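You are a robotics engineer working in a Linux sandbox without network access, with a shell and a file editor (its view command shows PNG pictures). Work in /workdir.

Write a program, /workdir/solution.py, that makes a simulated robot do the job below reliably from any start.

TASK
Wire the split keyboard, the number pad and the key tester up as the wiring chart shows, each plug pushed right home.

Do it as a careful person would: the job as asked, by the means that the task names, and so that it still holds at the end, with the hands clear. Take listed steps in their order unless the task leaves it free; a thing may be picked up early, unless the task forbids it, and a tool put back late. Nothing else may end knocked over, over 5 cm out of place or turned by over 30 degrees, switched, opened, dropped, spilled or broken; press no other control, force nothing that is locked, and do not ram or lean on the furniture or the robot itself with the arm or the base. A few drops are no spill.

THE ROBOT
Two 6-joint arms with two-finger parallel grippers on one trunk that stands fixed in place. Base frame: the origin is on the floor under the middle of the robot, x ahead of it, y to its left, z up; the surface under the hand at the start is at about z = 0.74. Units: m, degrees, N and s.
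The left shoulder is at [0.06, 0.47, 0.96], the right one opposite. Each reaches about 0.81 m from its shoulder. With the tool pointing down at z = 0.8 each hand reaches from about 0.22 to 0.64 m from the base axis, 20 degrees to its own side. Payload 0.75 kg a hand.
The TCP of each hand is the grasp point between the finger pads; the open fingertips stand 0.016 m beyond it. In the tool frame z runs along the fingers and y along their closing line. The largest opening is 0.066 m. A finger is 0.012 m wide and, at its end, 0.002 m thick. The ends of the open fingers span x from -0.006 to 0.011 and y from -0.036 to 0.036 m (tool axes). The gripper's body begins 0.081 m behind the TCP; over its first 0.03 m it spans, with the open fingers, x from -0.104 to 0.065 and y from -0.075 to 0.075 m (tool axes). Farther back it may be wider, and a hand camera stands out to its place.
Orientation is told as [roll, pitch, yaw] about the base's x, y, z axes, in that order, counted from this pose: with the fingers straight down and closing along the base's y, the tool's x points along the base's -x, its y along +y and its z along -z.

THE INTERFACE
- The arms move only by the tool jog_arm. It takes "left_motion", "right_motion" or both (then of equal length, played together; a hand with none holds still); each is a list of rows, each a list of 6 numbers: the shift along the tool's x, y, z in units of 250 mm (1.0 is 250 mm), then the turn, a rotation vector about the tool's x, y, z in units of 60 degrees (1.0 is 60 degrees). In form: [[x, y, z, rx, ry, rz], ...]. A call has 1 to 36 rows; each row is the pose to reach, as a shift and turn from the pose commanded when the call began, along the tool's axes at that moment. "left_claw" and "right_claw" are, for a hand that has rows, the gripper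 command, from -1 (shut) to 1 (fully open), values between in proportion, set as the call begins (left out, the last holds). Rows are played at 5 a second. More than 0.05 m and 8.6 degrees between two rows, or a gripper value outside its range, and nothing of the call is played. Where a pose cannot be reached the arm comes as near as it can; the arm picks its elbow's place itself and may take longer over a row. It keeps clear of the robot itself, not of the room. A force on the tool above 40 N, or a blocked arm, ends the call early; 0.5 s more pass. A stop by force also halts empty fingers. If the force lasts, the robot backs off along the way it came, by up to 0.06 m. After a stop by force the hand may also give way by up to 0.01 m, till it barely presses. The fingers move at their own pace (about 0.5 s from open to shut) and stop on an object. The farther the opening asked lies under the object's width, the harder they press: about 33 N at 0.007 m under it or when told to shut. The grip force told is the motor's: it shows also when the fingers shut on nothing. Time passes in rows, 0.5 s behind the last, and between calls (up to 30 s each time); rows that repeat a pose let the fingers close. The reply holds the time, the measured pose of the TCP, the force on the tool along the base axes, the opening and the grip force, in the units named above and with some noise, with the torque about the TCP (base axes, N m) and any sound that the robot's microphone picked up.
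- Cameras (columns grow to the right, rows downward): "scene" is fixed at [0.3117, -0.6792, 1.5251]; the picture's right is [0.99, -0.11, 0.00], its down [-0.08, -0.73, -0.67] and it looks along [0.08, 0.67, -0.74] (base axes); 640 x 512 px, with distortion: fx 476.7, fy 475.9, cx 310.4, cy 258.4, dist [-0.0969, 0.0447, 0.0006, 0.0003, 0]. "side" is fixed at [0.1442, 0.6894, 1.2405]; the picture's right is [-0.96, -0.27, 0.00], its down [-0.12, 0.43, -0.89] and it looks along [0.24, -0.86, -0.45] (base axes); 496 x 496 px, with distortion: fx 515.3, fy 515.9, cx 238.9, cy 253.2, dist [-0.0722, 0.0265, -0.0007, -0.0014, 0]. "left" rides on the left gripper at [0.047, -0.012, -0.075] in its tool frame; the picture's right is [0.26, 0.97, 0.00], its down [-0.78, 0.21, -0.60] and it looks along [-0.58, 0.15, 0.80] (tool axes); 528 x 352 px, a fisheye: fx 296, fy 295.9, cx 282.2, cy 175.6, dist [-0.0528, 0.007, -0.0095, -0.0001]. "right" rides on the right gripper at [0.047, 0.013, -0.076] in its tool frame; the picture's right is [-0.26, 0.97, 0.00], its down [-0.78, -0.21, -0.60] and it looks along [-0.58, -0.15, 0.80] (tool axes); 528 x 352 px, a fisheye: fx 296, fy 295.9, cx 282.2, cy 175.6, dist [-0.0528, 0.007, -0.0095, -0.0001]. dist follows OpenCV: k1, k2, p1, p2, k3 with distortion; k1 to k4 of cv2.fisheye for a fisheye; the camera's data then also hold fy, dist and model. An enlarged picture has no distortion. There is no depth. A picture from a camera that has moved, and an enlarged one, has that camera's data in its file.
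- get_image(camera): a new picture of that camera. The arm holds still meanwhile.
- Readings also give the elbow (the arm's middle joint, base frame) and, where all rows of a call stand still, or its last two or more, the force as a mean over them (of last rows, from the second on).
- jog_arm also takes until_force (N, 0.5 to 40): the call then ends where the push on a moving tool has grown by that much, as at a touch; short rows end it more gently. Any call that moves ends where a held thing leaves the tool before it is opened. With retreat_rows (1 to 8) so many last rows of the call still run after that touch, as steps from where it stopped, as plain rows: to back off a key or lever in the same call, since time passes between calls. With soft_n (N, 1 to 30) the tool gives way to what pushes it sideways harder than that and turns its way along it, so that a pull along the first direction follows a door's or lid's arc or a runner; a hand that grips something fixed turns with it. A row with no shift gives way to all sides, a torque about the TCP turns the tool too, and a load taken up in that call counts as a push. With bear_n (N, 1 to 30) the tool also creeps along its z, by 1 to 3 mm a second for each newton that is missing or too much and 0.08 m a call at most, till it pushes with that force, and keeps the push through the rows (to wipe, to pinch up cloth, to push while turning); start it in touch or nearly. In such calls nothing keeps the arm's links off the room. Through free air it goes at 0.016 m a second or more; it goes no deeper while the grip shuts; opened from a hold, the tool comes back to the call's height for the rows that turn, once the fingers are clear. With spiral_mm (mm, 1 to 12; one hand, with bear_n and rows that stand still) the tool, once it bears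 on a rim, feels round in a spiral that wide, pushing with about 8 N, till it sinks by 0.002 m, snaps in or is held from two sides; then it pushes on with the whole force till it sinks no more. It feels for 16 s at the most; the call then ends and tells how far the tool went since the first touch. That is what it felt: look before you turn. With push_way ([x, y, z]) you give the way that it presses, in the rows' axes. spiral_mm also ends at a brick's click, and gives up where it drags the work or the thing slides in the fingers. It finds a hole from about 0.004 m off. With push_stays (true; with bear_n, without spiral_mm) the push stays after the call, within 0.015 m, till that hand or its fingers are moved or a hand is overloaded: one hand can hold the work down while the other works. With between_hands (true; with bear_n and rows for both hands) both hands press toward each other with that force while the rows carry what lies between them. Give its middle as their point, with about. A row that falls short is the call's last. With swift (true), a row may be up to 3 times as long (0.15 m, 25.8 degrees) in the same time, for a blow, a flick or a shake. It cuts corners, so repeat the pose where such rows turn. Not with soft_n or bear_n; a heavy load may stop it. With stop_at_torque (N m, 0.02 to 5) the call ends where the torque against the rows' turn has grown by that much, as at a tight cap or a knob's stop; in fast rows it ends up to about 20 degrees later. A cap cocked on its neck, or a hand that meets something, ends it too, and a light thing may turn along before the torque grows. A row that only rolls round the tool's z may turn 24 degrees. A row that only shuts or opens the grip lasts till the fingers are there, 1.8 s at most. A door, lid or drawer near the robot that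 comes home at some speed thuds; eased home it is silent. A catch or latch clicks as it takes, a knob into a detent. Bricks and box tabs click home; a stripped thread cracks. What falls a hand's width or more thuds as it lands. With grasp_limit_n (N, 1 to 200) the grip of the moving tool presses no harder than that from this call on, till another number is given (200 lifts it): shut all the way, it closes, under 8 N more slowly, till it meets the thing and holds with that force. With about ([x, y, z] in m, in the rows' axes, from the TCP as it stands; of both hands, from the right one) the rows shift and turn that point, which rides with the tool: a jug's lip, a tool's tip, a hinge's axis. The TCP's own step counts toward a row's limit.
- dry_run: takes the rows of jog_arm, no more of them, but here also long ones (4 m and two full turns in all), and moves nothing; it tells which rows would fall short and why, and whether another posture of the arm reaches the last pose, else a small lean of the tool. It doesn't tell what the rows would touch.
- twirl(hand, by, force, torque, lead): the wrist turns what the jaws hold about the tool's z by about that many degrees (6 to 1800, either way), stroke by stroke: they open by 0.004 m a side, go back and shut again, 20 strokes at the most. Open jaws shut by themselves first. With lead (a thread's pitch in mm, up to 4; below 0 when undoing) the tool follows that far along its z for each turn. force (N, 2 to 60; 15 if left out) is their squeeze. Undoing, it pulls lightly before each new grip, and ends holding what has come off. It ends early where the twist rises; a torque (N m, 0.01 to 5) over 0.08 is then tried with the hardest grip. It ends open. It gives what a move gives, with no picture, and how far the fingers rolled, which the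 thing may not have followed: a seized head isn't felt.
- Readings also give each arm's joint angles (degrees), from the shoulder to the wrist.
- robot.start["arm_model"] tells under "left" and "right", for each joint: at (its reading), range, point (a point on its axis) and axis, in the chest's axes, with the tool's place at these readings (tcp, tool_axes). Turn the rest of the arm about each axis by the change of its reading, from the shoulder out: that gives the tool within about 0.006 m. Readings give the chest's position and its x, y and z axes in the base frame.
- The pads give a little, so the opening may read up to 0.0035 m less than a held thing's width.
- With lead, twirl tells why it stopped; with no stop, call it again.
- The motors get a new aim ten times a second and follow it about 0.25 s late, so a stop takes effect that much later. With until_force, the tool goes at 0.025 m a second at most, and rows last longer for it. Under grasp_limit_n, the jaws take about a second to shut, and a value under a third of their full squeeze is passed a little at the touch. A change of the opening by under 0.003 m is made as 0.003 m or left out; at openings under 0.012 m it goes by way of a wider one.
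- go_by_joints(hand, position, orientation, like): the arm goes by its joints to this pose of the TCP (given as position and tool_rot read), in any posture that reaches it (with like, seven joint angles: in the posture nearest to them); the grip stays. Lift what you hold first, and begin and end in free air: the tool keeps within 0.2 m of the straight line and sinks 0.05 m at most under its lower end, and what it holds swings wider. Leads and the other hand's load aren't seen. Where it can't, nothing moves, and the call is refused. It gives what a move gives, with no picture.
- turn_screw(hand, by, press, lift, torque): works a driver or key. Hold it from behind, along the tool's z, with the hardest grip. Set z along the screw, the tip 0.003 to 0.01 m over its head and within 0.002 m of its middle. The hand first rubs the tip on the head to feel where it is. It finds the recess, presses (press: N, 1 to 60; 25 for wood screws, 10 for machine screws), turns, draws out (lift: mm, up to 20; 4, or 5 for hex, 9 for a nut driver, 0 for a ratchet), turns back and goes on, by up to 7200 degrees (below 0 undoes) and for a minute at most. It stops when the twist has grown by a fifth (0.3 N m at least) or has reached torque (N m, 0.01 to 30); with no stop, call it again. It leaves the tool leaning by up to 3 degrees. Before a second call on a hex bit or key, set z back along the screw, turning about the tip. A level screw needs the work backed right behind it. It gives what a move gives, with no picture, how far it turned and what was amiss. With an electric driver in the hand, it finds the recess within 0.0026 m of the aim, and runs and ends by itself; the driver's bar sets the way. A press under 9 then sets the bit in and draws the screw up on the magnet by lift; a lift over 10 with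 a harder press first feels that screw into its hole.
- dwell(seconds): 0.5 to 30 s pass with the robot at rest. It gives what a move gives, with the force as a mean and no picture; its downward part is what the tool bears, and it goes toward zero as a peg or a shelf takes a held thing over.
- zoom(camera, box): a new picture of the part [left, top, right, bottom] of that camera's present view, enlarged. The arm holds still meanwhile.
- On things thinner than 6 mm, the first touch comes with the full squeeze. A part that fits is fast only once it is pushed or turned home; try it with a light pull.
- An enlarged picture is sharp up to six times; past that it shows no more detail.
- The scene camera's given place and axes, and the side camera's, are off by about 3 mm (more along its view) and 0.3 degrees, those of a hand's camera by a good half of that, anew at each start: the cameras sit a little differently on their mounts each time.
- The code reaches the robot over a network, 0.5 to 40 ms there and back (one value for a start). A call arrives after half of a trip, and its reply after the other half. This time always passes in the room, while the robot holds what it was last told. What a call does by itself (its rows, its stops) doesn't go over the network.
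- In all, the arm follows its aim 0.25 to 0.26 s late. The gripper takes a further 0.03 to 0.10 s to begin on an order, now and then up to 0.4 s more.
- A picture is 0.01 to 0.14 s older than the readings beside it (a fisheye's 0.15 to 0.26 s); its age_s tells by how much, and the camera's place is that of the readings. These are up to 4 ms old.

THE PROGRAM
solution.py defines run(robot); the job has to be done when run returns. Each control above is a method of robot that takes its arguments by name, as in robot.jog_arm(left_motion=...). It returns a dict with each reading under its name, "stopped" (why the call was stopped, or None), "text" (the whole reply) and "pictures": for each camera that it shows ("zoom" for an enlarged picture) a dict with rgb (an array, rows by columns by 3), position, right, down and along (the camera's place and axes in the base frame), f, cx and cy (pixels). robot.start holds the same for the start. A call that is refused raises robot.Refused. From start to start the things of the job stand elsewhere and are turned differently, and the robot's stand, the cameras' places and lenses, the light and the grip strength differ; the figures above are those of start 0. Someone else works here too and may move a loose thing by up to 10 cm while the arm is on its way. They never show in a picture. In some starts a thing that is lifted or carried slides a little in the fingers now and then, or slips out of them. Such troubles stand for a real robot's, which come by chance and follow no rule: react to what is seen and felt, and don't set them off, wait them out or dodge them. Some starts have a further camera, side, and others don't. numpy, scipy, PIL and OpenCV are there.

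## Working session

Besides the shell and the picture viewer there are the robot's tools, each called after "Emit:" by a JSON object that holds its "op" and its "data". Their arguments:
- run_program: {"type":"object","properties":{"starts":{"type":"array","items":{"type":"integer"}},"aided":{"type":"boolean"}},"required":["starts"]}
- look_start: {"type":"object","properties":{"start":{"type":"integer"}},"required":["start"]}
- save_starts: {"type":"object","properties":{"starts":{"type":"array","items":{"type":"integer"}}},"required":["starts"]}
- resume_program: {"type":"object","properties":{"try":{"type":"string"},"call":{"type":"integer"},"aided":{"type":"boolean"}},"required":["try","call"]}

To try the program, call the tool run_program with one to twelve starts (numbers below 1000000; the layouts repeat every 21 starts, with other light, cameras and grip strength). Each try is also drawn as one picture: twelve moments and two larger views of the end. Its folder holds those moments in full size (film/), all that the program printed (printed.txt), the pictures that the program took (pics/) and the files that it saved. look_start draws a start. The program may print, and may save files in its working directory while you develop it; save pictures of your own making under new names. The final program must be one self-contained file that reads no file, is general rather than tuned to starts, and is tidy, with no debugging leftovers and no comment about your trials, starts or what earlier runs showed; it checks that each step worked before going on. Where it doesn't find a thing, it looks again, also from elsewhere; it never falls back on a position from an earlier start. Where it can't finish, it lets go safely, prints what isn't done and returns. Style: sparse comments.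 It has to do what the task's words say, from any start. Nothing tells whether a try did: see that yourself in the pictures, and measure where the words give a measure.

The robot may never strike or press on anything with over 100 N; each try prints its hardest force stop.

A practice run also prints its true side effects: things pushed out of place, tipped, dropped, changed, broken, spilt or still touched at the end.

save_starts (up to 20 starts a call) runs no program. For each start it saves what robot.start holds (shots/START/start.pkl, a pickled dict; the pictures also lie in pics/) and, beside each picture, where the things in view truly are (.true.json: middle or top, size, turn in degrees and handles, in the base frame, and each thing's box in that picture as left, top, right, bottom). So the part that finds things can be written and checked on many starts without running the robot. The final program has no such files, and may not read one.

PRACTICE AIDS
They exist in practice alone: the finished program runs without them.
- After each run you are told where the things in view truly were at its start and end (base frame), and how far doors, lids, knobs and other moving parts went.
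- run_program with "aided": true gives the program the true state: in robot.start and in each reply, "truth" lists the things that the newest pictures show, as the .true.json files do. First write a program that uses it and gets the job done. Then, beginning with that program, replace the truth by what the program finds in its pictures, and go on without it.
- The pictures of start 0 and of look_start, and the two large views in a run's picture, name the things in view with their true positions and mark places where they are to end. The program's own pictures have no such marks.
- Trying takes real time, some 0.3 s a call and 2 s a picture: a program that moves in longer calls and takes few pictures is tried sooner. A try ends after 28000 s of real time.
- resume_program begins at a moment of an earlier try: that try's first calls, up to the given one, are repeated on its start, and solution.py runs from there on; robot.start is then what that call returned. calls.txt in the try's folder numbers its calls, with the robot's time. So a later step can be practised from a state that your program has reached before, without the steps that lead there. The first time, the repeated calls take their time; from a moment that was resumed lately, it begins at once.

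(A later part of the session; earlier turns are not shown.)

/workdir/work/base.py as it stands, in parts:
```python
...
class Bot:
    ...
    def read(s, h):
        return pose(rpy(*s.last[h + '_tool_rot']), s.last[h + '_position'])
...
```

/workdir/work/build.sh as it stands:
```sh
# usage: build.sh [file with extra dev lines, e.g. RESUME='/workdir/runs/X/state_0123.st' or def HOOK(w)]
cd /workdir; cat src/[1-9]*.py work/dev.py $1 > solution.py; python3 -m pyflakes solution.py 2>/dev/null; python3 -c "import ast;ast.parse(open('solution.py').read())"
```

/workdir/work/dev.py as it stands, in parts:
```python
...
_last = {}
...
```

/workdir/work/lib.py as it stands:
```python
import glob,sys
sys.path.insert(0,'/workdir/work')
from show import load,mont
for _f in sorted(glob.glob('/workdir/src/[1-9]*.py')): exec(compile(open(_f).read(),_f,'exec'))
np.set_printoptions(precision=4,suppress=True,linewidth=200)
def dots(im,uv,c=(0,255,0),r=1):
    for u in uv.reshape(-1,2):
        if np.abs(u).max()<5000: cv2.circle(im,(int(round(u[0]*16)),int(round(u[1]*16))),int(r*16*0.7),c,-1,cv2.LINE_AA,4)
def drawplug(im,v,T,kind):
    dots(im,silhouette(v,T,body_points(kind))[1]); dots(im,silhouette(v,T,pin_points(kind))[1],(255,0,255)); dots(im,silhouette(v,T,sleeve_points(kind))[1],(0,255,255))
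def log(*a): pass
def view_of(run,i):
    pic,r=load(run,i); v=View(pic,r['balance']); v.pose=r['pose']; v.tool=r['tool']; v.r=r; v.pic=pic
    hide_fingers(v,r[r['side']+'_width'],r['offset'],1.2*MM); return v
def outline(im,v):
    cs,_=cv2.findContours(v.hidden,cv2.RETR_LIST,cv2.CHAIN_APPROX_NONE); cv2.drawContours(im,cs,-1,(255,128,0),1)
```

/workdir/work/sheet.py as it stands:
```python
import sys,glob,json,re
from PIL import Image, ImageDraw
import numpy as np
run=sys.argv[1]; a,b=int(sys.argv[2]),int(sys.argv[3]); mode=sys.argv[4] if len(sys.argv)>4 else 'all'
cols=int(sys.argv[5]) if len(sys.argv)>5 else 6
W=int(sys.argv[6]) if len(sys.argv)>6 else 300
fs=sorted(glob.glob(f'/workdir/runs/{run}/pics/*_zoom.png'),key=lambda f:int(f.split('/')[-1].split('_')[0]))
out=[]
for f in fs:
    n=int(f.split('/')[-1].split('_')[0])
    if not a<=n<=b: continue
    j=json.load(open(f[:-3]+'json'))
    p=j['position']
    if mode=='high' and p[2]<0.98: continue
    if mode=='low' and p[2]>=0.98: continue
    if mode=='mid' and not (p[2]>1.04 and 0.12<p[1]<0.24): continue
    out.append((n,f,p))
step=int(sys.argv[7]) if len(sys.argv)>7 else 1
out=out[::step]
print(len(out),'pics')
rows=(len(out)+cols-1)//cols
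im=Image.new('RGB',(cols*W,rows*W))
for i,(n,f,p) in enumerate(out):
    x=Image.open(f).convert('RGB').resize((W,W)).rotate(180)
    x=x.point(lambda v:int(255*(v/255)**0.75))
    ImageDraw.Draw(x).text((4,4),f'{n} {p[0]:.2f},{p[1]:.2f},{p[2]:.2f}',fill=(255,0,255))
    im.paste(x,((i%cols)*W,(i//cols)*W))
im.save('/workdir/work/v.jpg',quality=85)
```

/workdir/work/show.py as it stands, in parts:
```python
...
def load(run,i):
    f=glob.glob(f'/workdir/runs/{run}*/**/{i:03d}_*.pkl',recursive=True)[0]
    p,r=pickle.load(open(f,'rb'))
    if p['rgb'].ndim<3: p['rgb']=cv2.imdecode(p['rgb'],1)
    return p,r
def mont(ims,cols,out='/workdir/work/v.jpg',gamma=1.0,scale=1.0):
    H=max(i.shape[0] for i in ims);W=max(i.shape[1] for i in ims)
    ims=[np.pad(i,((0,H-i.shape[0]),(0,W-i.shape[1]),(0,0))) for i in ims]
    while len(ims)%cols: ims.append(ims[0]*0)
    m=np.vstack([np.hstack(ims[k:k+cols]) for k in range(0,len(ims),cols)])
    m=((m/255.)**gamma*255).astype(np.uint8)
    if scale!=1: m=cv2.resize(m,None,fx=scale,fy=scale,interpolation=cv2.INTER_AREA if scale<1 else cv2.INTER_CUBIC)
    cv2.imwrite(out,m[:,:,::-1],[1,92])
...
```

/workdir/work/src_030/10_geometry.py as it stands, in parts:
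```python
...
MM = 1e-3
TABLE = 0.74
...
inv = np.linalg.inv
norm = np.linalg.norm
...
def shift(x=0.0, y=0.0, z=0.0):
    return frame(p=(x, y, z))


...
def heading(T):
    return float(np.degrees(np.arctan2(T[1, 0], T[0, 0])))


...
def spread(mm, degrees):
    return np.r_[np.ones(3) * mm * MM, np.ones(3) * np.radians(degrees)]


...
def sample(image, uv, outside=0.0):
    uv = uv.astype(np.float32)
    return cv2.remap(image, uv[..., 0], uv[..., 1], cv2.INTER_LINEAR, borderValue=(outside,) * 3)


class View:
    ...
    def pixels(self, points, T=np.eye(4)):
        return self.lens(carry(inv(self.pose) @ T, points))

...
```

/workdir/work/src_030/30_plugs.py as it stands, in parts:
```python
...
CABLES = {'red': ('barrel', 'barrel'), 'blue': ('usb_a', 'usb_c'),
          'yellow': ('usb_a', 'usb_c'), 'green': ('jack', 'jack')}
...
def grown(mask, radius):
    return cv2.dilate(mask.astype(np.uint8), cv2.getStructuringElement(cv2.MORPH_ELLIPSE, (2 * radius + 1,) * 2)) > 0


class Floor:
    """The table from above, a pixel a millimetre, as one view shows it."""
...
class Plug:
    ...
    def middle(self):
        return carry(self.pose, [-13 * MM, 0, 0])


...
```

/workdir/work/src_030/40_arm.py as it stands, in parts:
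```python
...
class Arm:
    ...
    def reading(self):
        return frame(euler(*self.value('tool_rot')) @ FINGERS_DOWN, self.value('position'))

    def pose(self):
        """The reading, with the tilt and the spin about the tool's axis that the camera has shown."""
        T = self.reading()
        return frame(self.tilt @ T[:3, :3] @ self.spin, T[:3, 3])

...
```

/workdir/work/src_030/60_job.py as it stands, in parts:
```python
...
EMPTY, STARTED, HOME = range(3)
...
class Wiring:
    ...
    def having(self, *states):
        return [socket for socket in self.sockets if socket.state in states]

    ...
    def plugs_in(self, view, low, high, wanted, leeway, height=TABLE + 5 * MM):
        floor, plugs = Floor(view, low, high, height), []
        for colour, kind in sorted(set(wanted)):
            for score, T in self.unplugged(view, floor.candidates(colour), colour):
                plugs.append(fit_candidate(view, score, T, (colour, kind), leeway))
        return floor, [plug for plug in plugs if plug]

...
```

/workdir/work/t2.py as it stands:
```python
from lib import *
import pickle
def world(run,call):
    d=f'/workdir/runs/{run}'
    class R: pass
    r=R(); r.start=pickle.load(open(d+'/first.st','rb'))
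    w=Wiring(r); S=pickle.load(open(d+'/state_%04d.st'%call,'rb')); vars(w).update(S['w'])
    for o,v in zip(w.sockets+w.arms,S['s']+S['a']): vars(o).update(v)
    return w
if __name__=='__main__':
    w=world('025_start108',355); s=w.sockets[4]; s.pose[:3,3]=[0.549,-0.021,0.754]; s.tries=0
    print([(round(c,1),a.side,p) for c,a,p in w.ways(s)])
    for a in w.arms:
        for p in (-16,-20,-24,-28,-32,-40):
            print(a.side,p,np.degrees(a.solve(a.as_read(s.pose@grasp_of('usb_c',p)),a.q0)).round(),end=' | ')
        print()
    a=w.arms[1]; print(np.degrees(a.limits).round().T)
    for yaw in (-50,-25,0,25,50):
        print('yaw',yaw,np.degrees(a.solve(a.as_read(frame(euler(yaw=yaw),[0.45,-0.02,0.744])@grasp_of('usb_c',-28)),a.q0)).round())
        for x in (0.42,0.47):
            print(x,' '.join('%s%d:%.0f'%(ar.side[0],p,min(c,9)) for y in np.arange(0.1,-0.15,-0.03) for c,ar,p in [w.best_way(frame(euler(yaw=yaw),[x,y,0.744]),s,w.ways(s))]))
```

View /workdir/work/v.jpg

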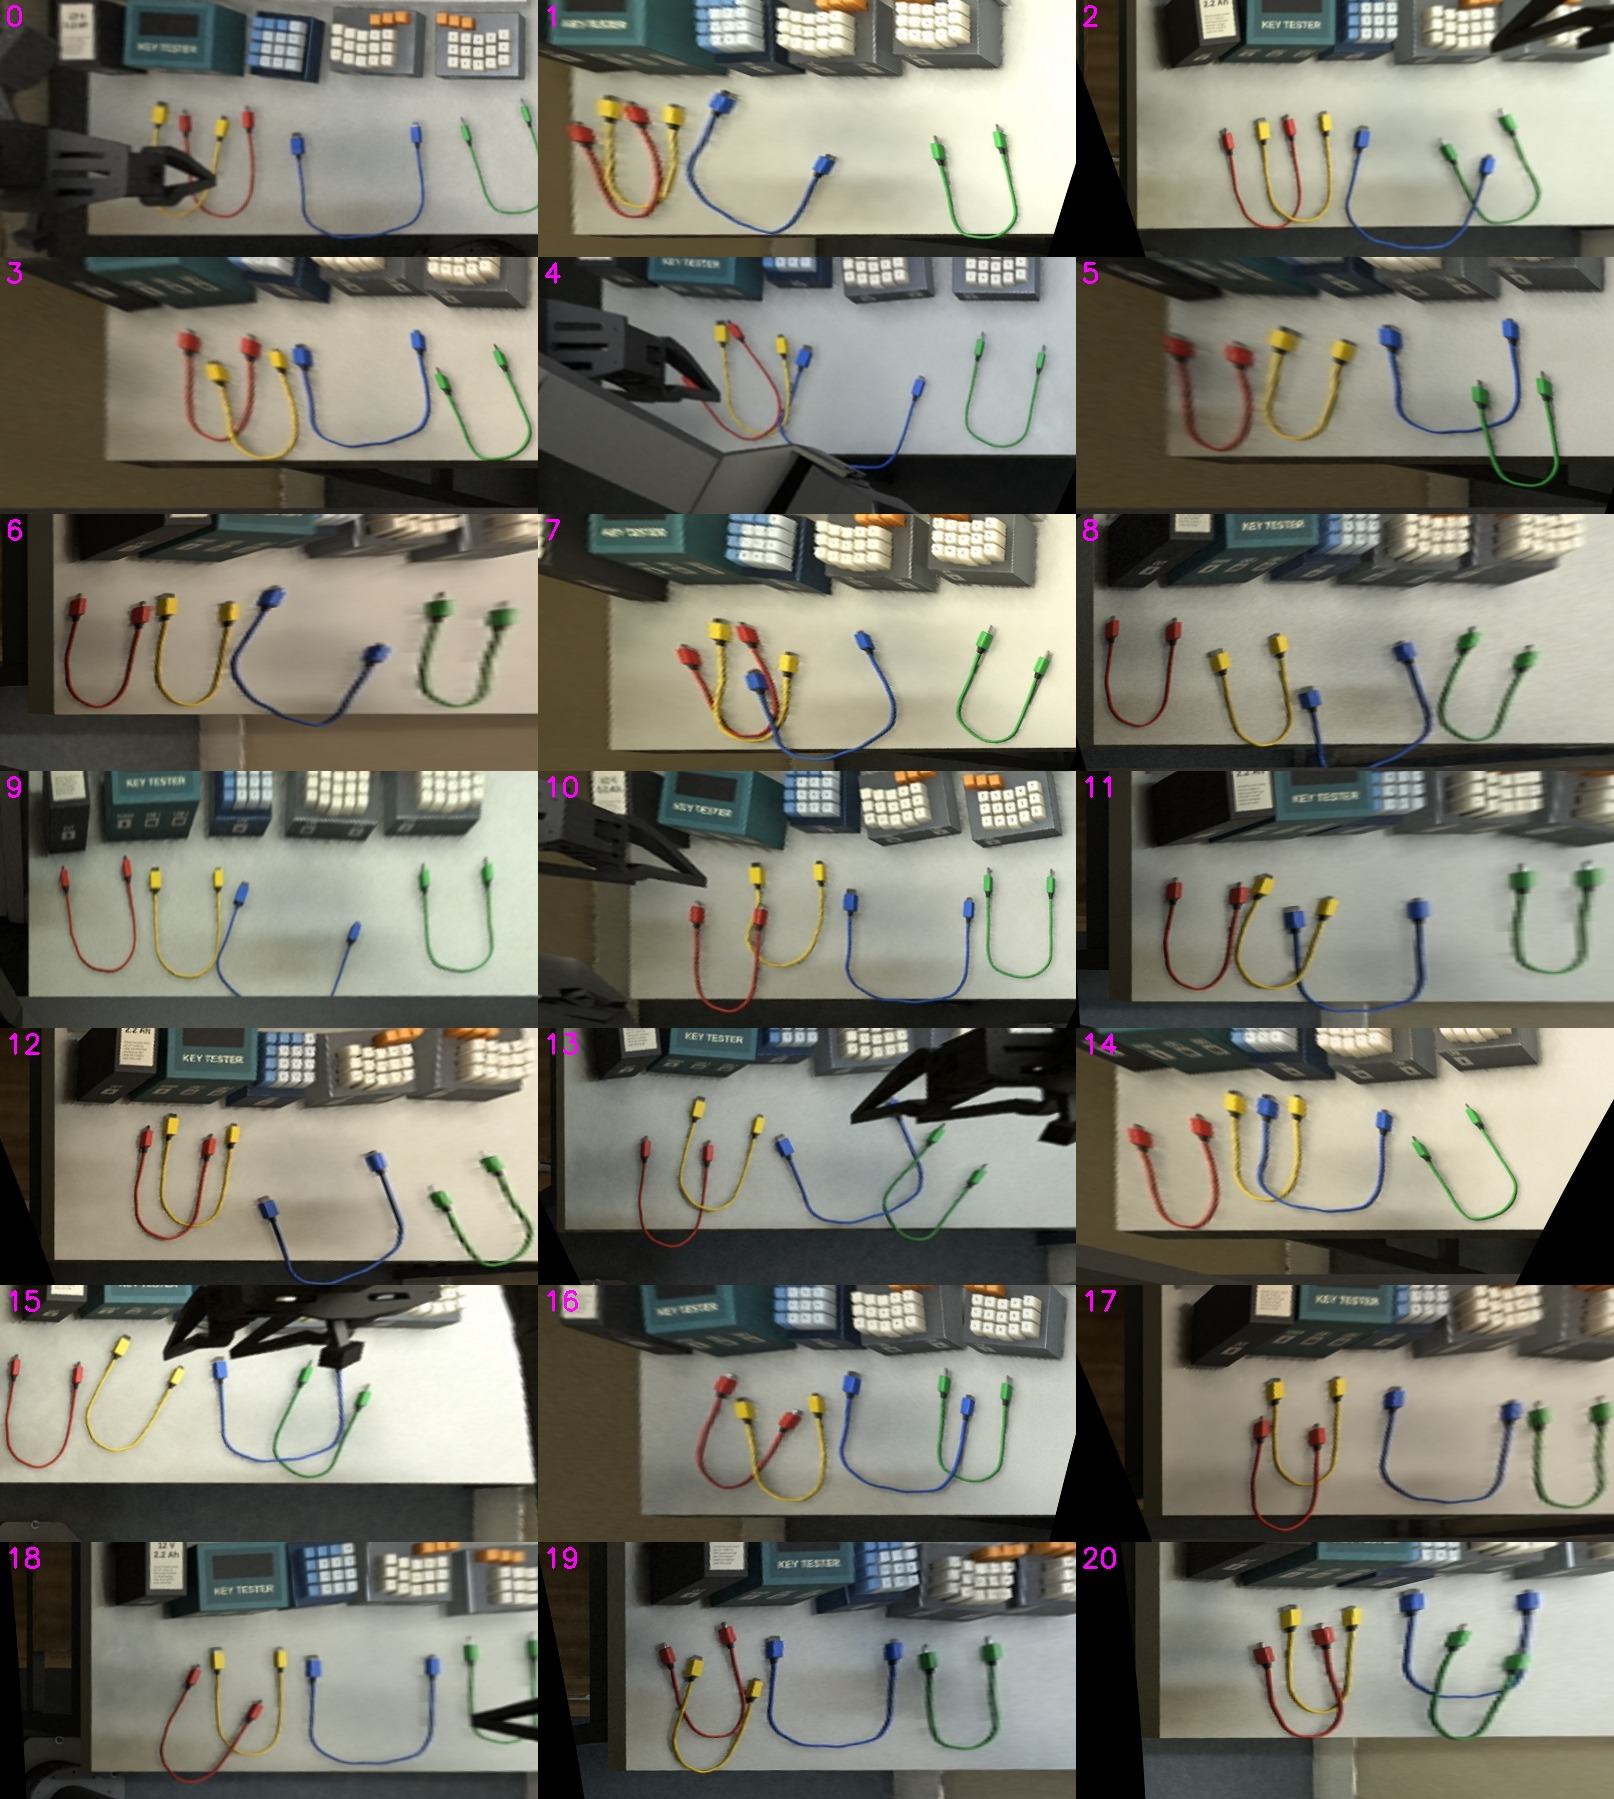

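```bash
cd /workdir && cat > work/x.py <<'E'
def HOOK(w):
    if w.rounds >= 11: raise KeyboardInterrupt
_run = run
def run(robot):
    try: _run(robot)
    except KeyboardInterrupt: pass
E
sh work/build.sh work/x.py
```

```text
(no output)
```

Emit:
{"op": "run_program", "data": {"starts": [217], "aided": true}}

```text
start 217: the program ran to its end; ended at 695 s after 564 calls; force stops 0; side effects: none; picture: runs/032_start217/film.png
truly, at the start (base frame, m): red cable middle [0.309, 0.142, 0.743]; red plug middle [0.38, 0.223, 0.745], turned -70.0 degrees; red plug middle [0.414, 0.129, 0.745], turned -70.0 degrees; yellow cable middle [0.303, 0.136, 0.744]; yellow plug middle [0.42, 0.175, 0.744], turned -90.0 degrees; yellow plug middle [0.368, 0.067, 0.744], turned -97.0 degrees; blue cable middle [0.273, -0.01, 0.743]; blue plug middle [0.339, 0.116, 0.745], turned -69.0 degrees; blue plug middle [0.402, -0.056, 0.744], turned -66.0 degrees; green cable middle [0.298, -0.256, 0.743]; green plug middle [0.407, -0.25, 0.745], turned -114.0 degrees; green plug middle [0.366, -0.341, 0.745], turned -114.0 degrees; main keyboard half middle [0.537, -0.105, 0.761], turned -93.0 degrees; power pack middle [0.522, 0.294, 0.773], turned -93.0 degrees; key tester middle [0.548, 0.175, 0.767], turned -90.0 degrees; number pad middle [0.535, 0.041, 0.761], turned -96.0 degrees
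truly, at the end (base frame, m): red cable middle [0.397, 0.235, 0.755]; red plug middle [0.486, 0.294, 0.768], turned -90.0 degrees; red plug middle [0.486, 0.217, 0.768], turned -89.0 degrees; yellow cable middle [0.412, 0.126, 0.758]; yellow plug middle [0.486, 0.134, 0.768], turned -90.0 degrees; yellow plug middle [0.485, 0.039, 0.755], turned -90.0 degrees; blue cable middle [0.395, 0.074, 0.749]; blue plug middle [0.486, 0.176, 0.768], turned -90.0 degrees; blue plug middle [0.485, -0.071, 0.755], turned -90.0 degrees; green cable middle [0.392, -0.182, 0.747]; green plug middle [0.488, -0.145, 0.755], turned -90.0 degrees; green plug middle [0.489, -0.222, 0.755], turned -91.0 degrees; power pack middle [0.549, 0.294, 0.773], turned -90.0 degrees; second keyboard half middle [0.549, -0.262, 0.761], turned -90.0 degrees; key tester middle [0.549, 0.175, 0.767], turned -90.0 degrees; main keyboard half middle [0.549, -0.105, 0.761], turned -90.0 degrees
```

```bash
cd /workdir && cp work/solution_030.py solution.py && python3 work/sum.py 032 && grep -E "order|ROUND" runs/032_start217/log.txt | cut -c1-200 | head -8; sed -n 1,200p runs/032_start217/log.txt | grep -n -B12 -A2 -m1 order | cut -c1-160; cat work/show.py; sed -n '/def overview/,/def refind/p' src/60_job.py | grep "log("; nproc
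```

```text
== 032_start217
26 key tester USB 2 (430,173|0) 2.64 left -16 0.0 g15.0 e3 P18 c-0.0
41 number pad USB (388,50|-14) 2.72 left -16 0.0 g11.8 e4 P18 c-0.1
58 power pack OUT (394,229|20) 2.61 left -16 0.0 g9.9 e3 P21 c0.1
74 key tester USB 1 (380,137|21) 2.52 left -16 0.0 land+6/177 g15.0 e3 P21 c-0.1
90 key tester POWER (418,74|-62) 2.65 left -16 0.0 g9.9 e3 P21 c0.2
104 main half USB (416,-53|-36) 2.56 right -16 0.0 g11.8 !!the blue plug sits badly in the fingers lay(372,-74|0)
111 main half LINK (414,-258|-25) 2.66 right -16 0.0 g9.0 e1 P21 c0.2
123 second half LINK (371,-350|-58) 2.63 right -16 0.0 g9.0 e2 P18 c0.2
134 main half USB (375,-79|-39) 2.64 right -20 0.0 g11.8 e2 P18 c-0.1 c0.1 c0.2 c-0.0 c0.0 c-0.2 c-0.1 c0.2 c0.2
ROUND 0 call 0
  order [('blue', 'red'), ('blue', 'yellow')] power pack OUT 6.3 key tester POWER 8.5 key tester USB 1 11.0 key tester USB 2 6.3 number pad USB 6.3 main half USB 6.4 main half LINK 6.3 second half LIN
ROUND 1 call 180
  order [('blue', 'red'), ('blue', 'yellow'), ('yellow', 'red')] power pack OUT 6.6 key tester POWER 6.6 key tester USB 1 8.7 number pad USB 6.6 main half USB 6.7 main half LINK 6.6 second half LINK 1
ROUND 2 call 231
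  order [('blue', 'yellow'), ('yellow', 'red')] power pack OUT 7.1 key tester POWER 7.1 key tester USB 1 9.3 main half USB 7.2 main half LINK 7.1 second half LINK 10.6
ROUND 3 call 281
  order [('blue', 'yellow'), ('red', 'blue'), ('yellow', 'red')] key tester POWER 6.5 key tester USB 1 4.8 main half USB 4.8 main half LINK 4.9 second half LINK 8.3
142-pic 24 call 138 t 169
143-  plug blue usb_a [355.9 126.4 736. ] [3.9 1.9 20.8] 1.78 0.93
144-  plug blue usb_a [416.2 -52.2 740.9] [-1.1 3. 16.2] 1.75 0.41
145-  plug blue usb_c [353.9 124.6 742.9] [0.1 3.5 23.7] 1.78 0.59
146-  plug blue usb_c [417.4 -50.3 736.7] [-5.7 1. 21. ] 1.75 0.83
147-  plug red barrel [429.5 134.7 741.8] [2.2 2.8 20.8] 1.63 0.96
148-  plug yellow usb_a [384.5 69.7 740.7] [0.4 0.6 -3.1] 1.80 0.55
149-  plug yellow usb_c [385. 68.1 738.4] [3.6 0.2 -7.5] 1.80 0.99
150-pic 25 call 141 t 176
151-  plug green jack [417.9 -257.9 742.8] [-0.4 1.9 -25.5] 1.71 0.98
152-pic 26 call 143 t 178
153-  plug green jack [372.5 -362.7 740.3] [3.2 1.6 -24.2] 1.71 0.98
154:  order [('blue', 'red'), ('blue', 'yellow')] power pack OUT 6.3 key tester POWER 8.5 key tester USB 1 11.0 key tester USB 2 6.3 number pad USB 6.3 main hal
155-JOB key tester USB 2 [430.4 173.8 741.8] [0.5 1.6 -0.4] 2.64 left -16 0.0 0
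156-pic 27 call 145 t 182
import sys,pickle,glob,cv2,numpy as np
def load(run,i):
    f=glob.glob(f'/workdir/runs/{run}*/**/{i:03d}_*.pkl',recursive=True)[0]
    p,r=pickle.load(open(f,'rb'))
    if p['rgb'].ndim<3: p['rgb']=cv2.imdecode(p['rgb'],1)
    return p,r
def mont(ims,cols,out='/workdir/work/v.jpg',gamma=1.0,scale=1.0):
    H=max(i.shape[0] for i in ims);W=max(i.shape[1] for i in ims)
    ims=[np.pad(i,((0,H-i.shape[0]),(0,W-i.shape[1]),(0,0))) for i in ims]
    while len(ims)%cols: ims.append(ims[0]*0)
    m=np.vstack([np.hstack(ims[k:k+cols]) for k in range(0,len(ims),cols)])
    m=((m/255.)**gamma*255).astype(np.uint8)
    if scale!=1: m=cv2.resize(m,None,fx=scale,fy=scale,interpolation=cv2.INTER_AREA if scale<1 else cv2.INTER_CUBIC)
    cv2.imwrite(out,m[:,:,::-1],[1,92])
if __name__=='__main__':
    run=sys.argv[1]; idx=eval(sys.argv[2]); cols=int(sys.argv[3]); g=float(sys.argv[4]) if len(sys.argv)>4 else 1
    sc=float(sys.argv[5]) if len(sys.argv)>5 else 1
    ims=[]
    for i in idx:
        im=load(run,i)[0]['rgb'].copy(); cv2.putText(im,str(i),(5,20),0,0.6,(255,255,0),2); ims.append(im)
    mont(ims,cols,gamma=g,scale=sc)
2
```

```bash
cd /workdir/work && cat > t_sweeps.py <<'E'
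# cache the recorded sweeps: sw_RUN.pk = [dict(round, sockets, views idx, floors, loose, job)]
from t2 import *
import re,os
def sweeps(run):
    d=f'/workdir/runs/{run}'
    lines=open(d+'/log.txt').read().split('\n')
    calls=sorted(int(f[-7:-3]) for f in glob.glob(d+'/state_*.st'))
    out=[];pics=[];call=0
    for k,l in enumerate(lines):
        w=l.split()
        if not w: continue
        if w[0]=='ROUND': call=int(w[3]); pics=[]
        if w[0]=='pic': pics.append(int(w[1]))
        if w[0]=='order':
            W=world(run,call)
            if call==0:
                W=world(run,calls[1])
                for s in W.sockets: s.state=EMPTY
                for a in W.arms: a.high_error[:]=0
            views=[view_of(run,i) for i in pics]
            keep=[(i,v) for i,v in zip(pics,views) if v.tool[2,3]>0.915]
            wanted=[s.sort for s in W.having(EMPTY)]; front=max(s.pose[0,3] for s in W.sockets)
            seen=[];floors=[]
            for i,v in keep:
                arm=W.arms[v.r['side']=='right']
                v.pose=shift(*arm.high_error)@v.pose
                y=0.18*round(v.tool[1,3]/0.18) if v.tool[2,3]>0.96 else 0.09+0.18*round((v.tool[1,3]-0.09)/0.18)
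                floor,plugs=W.plugs_in(v,(0.21,y-0.14),(front+0.008,y+0.14),wanted,spread([6,6,4],[3,3,12]))
                for p in plugs: p.pic=i
                seen+=plugs; floors.append((i,v.pose,y))
            loose=[]
            for plug in sorted(seen,key=lambda p:-p.quality):
                same=[o for o in loose if o.colour==plug.colour]
                if sum(o.kind==plug.kind for o in same)<wanted.count(plug.sort) and all(norm(o.middle()-plug.middle())>0.018 for o in same): loose.append(plug)
            out.append(dict(call=call,state=call or calls[1],first=call==0,floors=floors,front=front,loose=[(p.colour,p.kind,p.pose,p.quality,p.pic) for p in loose],job=lines[k+1],order=l))
    return out
if __name__=='__main__':
    for pat in sys.argv[1:]:
        for d in sorted(glob.glob(f'/workdir/runs/{pat}*')):
            run=d.split('/')[-1]
            if not os.path.exists(f'sw_{run}.pk'): pickle.dump(sweeps(run),open(f'sw_{run}.pk','wb'))
E
rm -f floors_*.pk cache_*.pk; (time python3 t_sweeps.py 025 032 024_start37 > o1.txt 2>&1) 2>&1 | grep real & (time python3 t_sweeps.py 026 > o2.txt 2>&1) 2>&1 | grep real; wait; tail -3 o1.txt o2.txt; ls sw_* | wc -l
```

```text
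real	1m29.954s
real	2m13.242s
22tail: option used in invalid context -- 3
```

```bash
cd /workdir/work && cat o1.txt o2.txt | tail -5; cat > t_cr2.py <<'E'
from t2 import *
from itertools import combinations
def floors(run,sw):
    for i,pose,y in sw['floors']:
        v=view_of(run,i); v.pose=pose
        f=Floor(v,(0.21,y-0.14),(sw['front']+0.008,y+0.14),TABLE+5*MM)
        f.rgb=sample(v.rgb,v.pixels(np.concatenate([f.points,np.full(f.points.shape[:2]+(1,),f.height)],-1)))
        f.pic=i
        yield f
def pieces(mask,of):
    labels=cv2.connectedComponents(np.uint8(mask))[1]
    return (np.bincount(labels[of & mask])>=8).sum()
def cross2(self):
    out=[]
    for pair in combinations(CABLES,2):
        a,b=(self.masks[c] for c in pair)
        count,contacts=cv2.connectedComponents(np.uint8(grown(grown(a,2)&grown(b,2),7)))
        rest=grown((self.coloured&~a&~b)|~self.seen,1)
        for k in range(1,count):
            near=contacts==k
            pa,pb=pieces(near&(a|rest),a),pieces(near&(b|rest),b)
            res=pair if pa==1 and pb>1 else pair[::-1] if pb==1 and pa>1 else None
            out.append((res,np.argwhere(near).mean(0),pair,pa,pb))
    return out
COL={'red':(255,0,0),'yellow':(255,230,0),'blue':(40,80,255),'green':(0,200,0)}
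def draw(f,res,title):
    im=(f.rgb*0.6).astype(np.uint8)
    for c,m in f.masks.items(): im[m]=COL[c]
    im=cv2.resize(np.ascontiguousarray(im.transpose(1,0,2)[::-1,::-1]),None,fx=1.1,fy=1.1,interpolation=cv2.INTER_NEAREST)
    H,W=f.seen.shape
    for r,(iy,ix),pair,pa,pb in res:
        p=(int((H-1-iy)*1.1),int((W-1-ix)*1.1))
        cv2.circle(im,p,14,COL[r[0]] if r else (255,255,255),1)
        cv2.putText(im,(r[0][0]+'>'+r[1][0]) if r else f'{pair[0][0]}{pa}{pair[1][0]}{pb}',(p[0]+14,p[1]),0,0.45,(255,255,255),1)
    cv2.putText(im,title,(3,14),0,0.45,(255,0,255),1)
    return im
if __name__=='__main__':
    ims=[]
    for fn in sorted(glob.glob('sw_*.pk')):
        run=fn[3:-3]; S=pickle.load(open(fn,'rb'))
        for r in eval(sys.argv[1]):
            for f in floors(run,S[r]):
                res=cross2(f)
                if res: ims.append(draw(f,res,f'L{int(run.split("start")[1])%21} r{r} p{f.pic}'))
    print(len(ims)); mont(ims[:36],6)
E
python3 t_cr2.py "[0]"
```

```text
46
```

View /workdir/work/v.jpg

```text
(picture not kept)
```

```bash
cd /workdir/work && cat > t_drift.py <<'E'
from t2 import *
rows=[];oth=[]
for fn in sorted(glob.glob('sw_*.pk')):
    run=fn[3:-3]; S=pickle.load(open(fn,'rb'))
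    for a,b in zip(S,S[1:]):
        if len(b['loose'])!=len(a['loose'])-1 or not a['job'].startswith('JOB'): continue
        W=world(run,b['state']); name=a['job'][4:a['job'].find('[')].strip()
        s=[s for s in W.sockets if s.name==name][0]; col={'OUT':'red','POWER':'red','1':'blue','2':'yellow','LINK':'green'}.get(name.split()[-1]) or ('yellow' if 'pad' in name else 'blue')
        xy=np.array([float(x) for x in a['job'][a['job'].find('[')+1:a['job'].find(']')].split()])*MM
        A=[Plug(*p[:4]) for p in a['loose']];B=[Plug(*p[:4]) for p in b['loose']]
        same=sorted([p for p in A if p.colour==col],key=lambda p:norm(p.pose[:2,3]-xy[:2]))
        after=[p for p in B if p.colour==col]
        if len(same)==2 and len(after)==1:
            m,t=same; out=np.sign(t.middle()[1]-m.middle()[1]); d=after[0].middle()-t.middle(); mv=s.pose[:3,3]-m.pose[:3,3]
            rows.append((col=='blue',mv[0]*1e3,mv[1]*out*1e3,d[0]*1e3,d[1]*out*1e3,(heading(inv(t.pose)@after[0].pose))*out))
        for p in A:
            if p.colour!=col:
                q=min([q for q in B if q.sort==p.sort] or [p],key=lambda q:norm(q.middle()-p.middle()))
                dd=norm((q.middle()-p.middle())[:2])
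                if dd>0.025: oth.append((run,int(run.split('start')[1])%21,name,p.colour,p.kind,((q.middle()-p.middle())[:2]*1e3).round()))
R=np.array(rows); np.set_printoptions(precision=2,suppress=True)
print(len(R)); print(np.percentile(R[:,1:],[5,25,50,75,95],axis=0))
X=np.c_[np.ones(len(R)),R[:,1:3]]
for k,n in ((3,'dx'),(4,'dy out'),(5,'yaw out')):
    c=np.linalg.lstsq(X,R[:,k],rcond=None)[0]; print(n,c,'res',np.std(R[:,k]-X@c))
for o in oth: print(o)
E
python3 t_drift.py
```

```text
87
[[  50.25 -163.87   -8.28  -24.28  -11.09]
 [  66.5   -95.03    0.63   -8.53    0.61]
 [  86.31  -36.      3.82   -1.22   26.16]
 [ 114.93   34.81    7.81    8.19   50.41]
 [ 156.32  105.37   21.85   27.07   70.53]]
dx [-2.23  0.11  0.06] res 11.970192270572818
dy out [-2.24  0.11  0.17] res 21.275484826595598
yaw out [-16.41   0.38  -0.24] res 14.048538410364099
('025_start102', 18, 'key tester USB 2', 'red', 'barrel', array([30., 10.]))
('025_start104', 20, 'power pack OUT', 'blue', 'usb_c', array([ -11., -186.]))
('025_start104', 20, 'power pack OUT', 'blue', 'usb_a', array([ 19., 191.]))
('025_start104', 20, 'key tester USB 1', 'yellow', 'usb_c', array([ 74., 407.]))
('025_start104', 20, 'key tester USB 1', 'green', 'jack', array([22., 73.]))
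('025_start104', 20, 'second half LINK', 'yellow', 'usb_c', array([ -62., -403.]))
('025_start105', 0, 'key tester USB 2', 'red', 'barrel', array([50., 31.]))
('025_start106', 1, 'key tester USB 2', 'red', 'barrel', array([-18., -53.]))
('025_start107', 2, 'number pad USB', 'green', 'jack', array([-31.,  84.]))
('025_start107', 2, 'second half LINK', 'blue', 'usb_c', array([ 26., -25.]))
('026_start109', 4, 'key tester USB 1', 'yellow', 'usb_c', array([28., 54.]))
('026_start111', 6, 'key tester USB 2', 'blue', 'usb_a', array([-8., 26.]))
('026_start111', 6, 'power pack OUT', 'blue', 'usb_a', array([-105., -159.]))
('026_start111', 6, 'key tester POWER', 'blue', 'usb_a', array([110., 164.]))
('026_start112', 7, 'key tester POWER', 'blue', 'usb_a', array([ 77., 114.]))
('026_start118', 13, 'key tester USB 1', 'green', 'jack', array([-0., 28.]))
('026_start118', 13, 'key tester USB 1', 'green', 'jack', array([-67., -38.]))
('026_start119', 14, 'key tester USB 2', 'red', 'barrel', array([  9., -26.]))
('026_start120', 15, 'power pack OUT', 'blue', 'usb_a', array([ -7., -29.]))
('026_start120', 15, 'power pack OUT', 'blue', 'usb_c', array([ -1., -29.]))
```

```bash
cd /workdir && ls runs/032_start217/*.st && cat > work/x.py <<'E'
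RESUME='/workdir/runs/032_start217/state_0281.st'
def HOOK(w):
    if not _last.get('set'):
        _last['set'] = 1; _last['n'] = 0
        for s in w.sockets: s.state = EMPTY if s.name == 'key tester USB 1' else HOME
        for a in w.arms: a.command, a.anchored = a.reading(), False
        w.rig.snaps = w.rig.pops = w.pops = 0
    _last['n'] += 1
    if _last['n'] > 4: raise KeyboardInterrupt
_run = run
def run(robot):
    try: _run(robot)
    except KeyboardInterrupt: pass
E
sh work/build.sh work/x.py; sed -n 486,496p runs/031_start217/calls.txt
```

```text
runs/032_start217/first.st
runs/032_start217/state_0000.st
runs/032_start217/state_0180.st
runs/032_start217/state_0231.st
runs/032_start217/state_0281.st
runs/032_start217/state_0333.st
runs/032_start217/state_0381.st
runs/032_start217/state_0406.st
runs/032_start217/state_0452.st
runs/032_start217/state_0495.st
runs/032_start217/state_0536.st
486 587.1 s jog_arm
487 588.3 s jog_arm
488 589.4 s jog_arm
489 590.5 s jog_arm
490 592.0 s jog_arm
491 592.0 s zoom
492 593.0 s jog_arm
493 595.6 s jog_arm
494 595.6 s zoom
495 598.1 s jog_arm
496 598.1 s zoom
```

Emit:
{"op": "resume_program", "data": {"try": "031_start217", "call": 494, "aided": true}}

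```text
start 217: the program ran to its end; ended at 815 s after 161 calls; force stops 0; side effects: none; picture: runs/033_start217/film.png
truly, at the start (base frame, m): red cable middle [0.309, 0.142, 0.743]; red plug middle [0.38, 0.223, 0.745], turned -70.0 degrees; red plug middle [0.414, 0.129, 0.745], turned -70.0 degrees; yellow cable middle [0.303, 0.136, 0.744]; yellow plug middle [0.42, 0.175, 0.744], turned -90.0 degrees; yellow plug middle [0.368, 0.067, 0.744], turned -97.0 degrees; blue cable middle [0.273, -0.01, 0.743]; blue plug middle [0.339, 0.116, 0.745], turned -69.0 degrees; blue plug middle [0.402, -0.056, 0.744], turned -66.0 degrees; green cable middle [0.298, -0.256, 0.743]; green plug middle [0.407, -0.25, 0.745], turned -114.0 degrees; green plug middle [0.366, -0.341, 0.745], turned -114.0 degrees; main keyboard half middle [0.537, -0.105, 0.761], turned -93.0 degrees; power pack middle [0.522, 0.294, 0.773], turned -93.0 degrees; key tester middle [0.548, 0.175, 0.767], turned -90.0 degrees; number pad middle [0.535, 0.041, 0.761], turned -96.0 degrees
truly, at the end (base frame, m): red cable middle [0.394, 0.247, 0.753]; red plug middle [0.486, 0.293, 0.768], turned -90.0 degrees; red plug middle [0.486, 0.217, 0.768], turned -89.0 degrees; yellow cable middle [0.428, 0.138, 0.757]; yellow plug middle [0.485, 0.135, 0.768], turned -95.0 degrees; yellow plug middle [0.485, 0.039, 0.755], turned -90.0 degrees; blue cable middle [0.387, 0.065, 0.751]; blue plug middle [0.464, 0.223, 0.747], turned -73.0 degrees; blue plug middle [0.485, -0.071, 0.755], turned -90.0 degrees; green cable middle [0.392, -0.182, 0.747]; green plug middle [0.488, -0.145, 0.755], turned -90.0 degrees; green plug middle [0.489, -0.222, 0.755], turned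 -90.0 degrees; key tester middle [0.549, 0.175, 0.767], turned -90.0 degrees; power pack middle [0.549, 0.293, 0.773], turned -90.0 degrees; number pad middle [0.549, 0.039, 0.761], turned -90.0 degrees; main keyboard half middle [0.549, -0.106, 0.761], turned -90.0 degrees
```

```bash
cd /workdir && cp work/solution_030.py solution.py; grep -vE "^pic" runs/033_start217/log.txt | cut -c1-170 | head -70; grep -c ^pic runs/033_start217/log.txt
```

```text
ROUND 3 call 281
  plug blue usb_a [491.4 237. 744.7] [0.2 1.2 13.2] 1.28 0.30
  plug blue usb_a [494. 229.9 743.5] [0.5 -0.5 17.7] 1.41 0.40
  order [('red', 'blue'), ('red', 'yellow'), ('yellow', 'blue')] key tester USB 1 3.7
JOB key tester USB 1 [494. 229.9 743.5] [0.5 -0.5 17.7] 1.80 left 0 inf 0
DRAG blue
  pull [390.9 179.3 743. ] 54.37770424922602 [-102. -41.2 0. ]
  down [0.2 0.6 0.2] [-1.5 2. 1.4]
  grip 0.0 30.0
SETBACK the blue cord was not gripped cleanly
ROUND 1 call 323
  plug blue usb_a [465.9 230.7 746.6] [-0.2 1.7 -178.5] 1.48 0.37
  plug blue usb_a [467.1 224.8 744.1] [0.2 0.6 -176.6] 1.34 0.28
  order [('red', 'blue'), ('red', 'yellow'), ('yellow', 'blue')] key tester USB 1 6.5
JOB key tester USB 1 [465.9 230.7 746.6] [-0.2 1.7 -178.5] 1.54 left 0 inf 0
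DRAG blue
  pull [387.5 184.8 743. ] 53.56905407972459 [-79.1 -76.4 0. ]
  down [0.7 0.5 -0.1] [-1.7 -0.1 1.3]
  grip 0.0 29.9
SETBACK the blue cord was not gripped cleanly
ROUND 2 call 362
  plug blue usb_a [482.2 238.5 744.1] [-0.5 -0. 11.1] 1.34 0.37
  plug blue usb_a [465.6 227.4 742.4] [1.6 1.2 -174.8] 1.53 0.45
  order [('red', 'blue'), ('red', 'yellow'), ('yellow', 'blue')] key tester USB 1 9.0
JOB key tester USB 1 [465.6 227.4 742.4] [1.6 1.2 -174.8] 1.35 left 0 inf 0
DRAG blue
  pull [384. 177.5 743. ] 53.80904470185294 [-79.1 -76.4 0. ]
  down [-1.1 1.1 -0.6] [-1.1 2.5 1.1]
  grip 0.0 31.3
SETBACK the blue cord was not gripped cleanly
ROUND 3 call 401
  plug blue usb_a [478.5 233.6 742.8] [1. 1.1 13.1] 1.34 0.62
  plug blue usb_a [480.4 234. 745.4] [-1.1 -1.2 8.6] 1.50 0.58
  order [('red', 'blue'), ('red', 'yellow'), ('yellow', 'blue')] key tester USB 1 11.6
JOB key tester USB 1 [480.4 234. 745.4] [-1.1 -1.2 8.6] 1.17 left 0 inf 0
DRAG blue
  pull [382.2 177.6 743. ] 50.33281466863111 [-79.1 -76.4 0. ]
  down [-0. 0.4 -0.5] [-1.7 1.7 1.4]
  grip 0.3 30.1
SETBACK the blue cord was not gripped cleanly
ROUND 4 call 442
58
```

```bash
cd /workdir && python3 work/sheet.py 031_start217 1064 1082 all 3 520; sed -n 998,1020p runs/031_start217/calls.txt | tr '\n' ';'
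```

```text
5 pics
998 1288.8 s zoom;999 1292.3 s jog_arm;1000 1292.3 s zoom;1001 1293.8 s jog_arm;1002 1293.8 s zoom;1003 1295.2 s jog_arm;1004 1296.6 s jog_arm;1005 1297.9 s jog_arm;1006 1299.2 s jog_arm;1007 1300.5 s jog_arm;1008 1305.5 s jog_arm;1009 1306.8 s jog_arm;1010 1308.1 s jog_arm;1011 1308.8 s jog_arm;1012 1312.0 s jog_arm;1013 1312.0 s zoom;1014 1314.9 s jog_arm;1015 1314.9 s zoom;1016 1318.7 s jog_arm;1017 1318.7 s zoom;1018 1322.9 s jog_arm;1019 1322.9 s zoom;1020 1324.3 s jog_arm;
```

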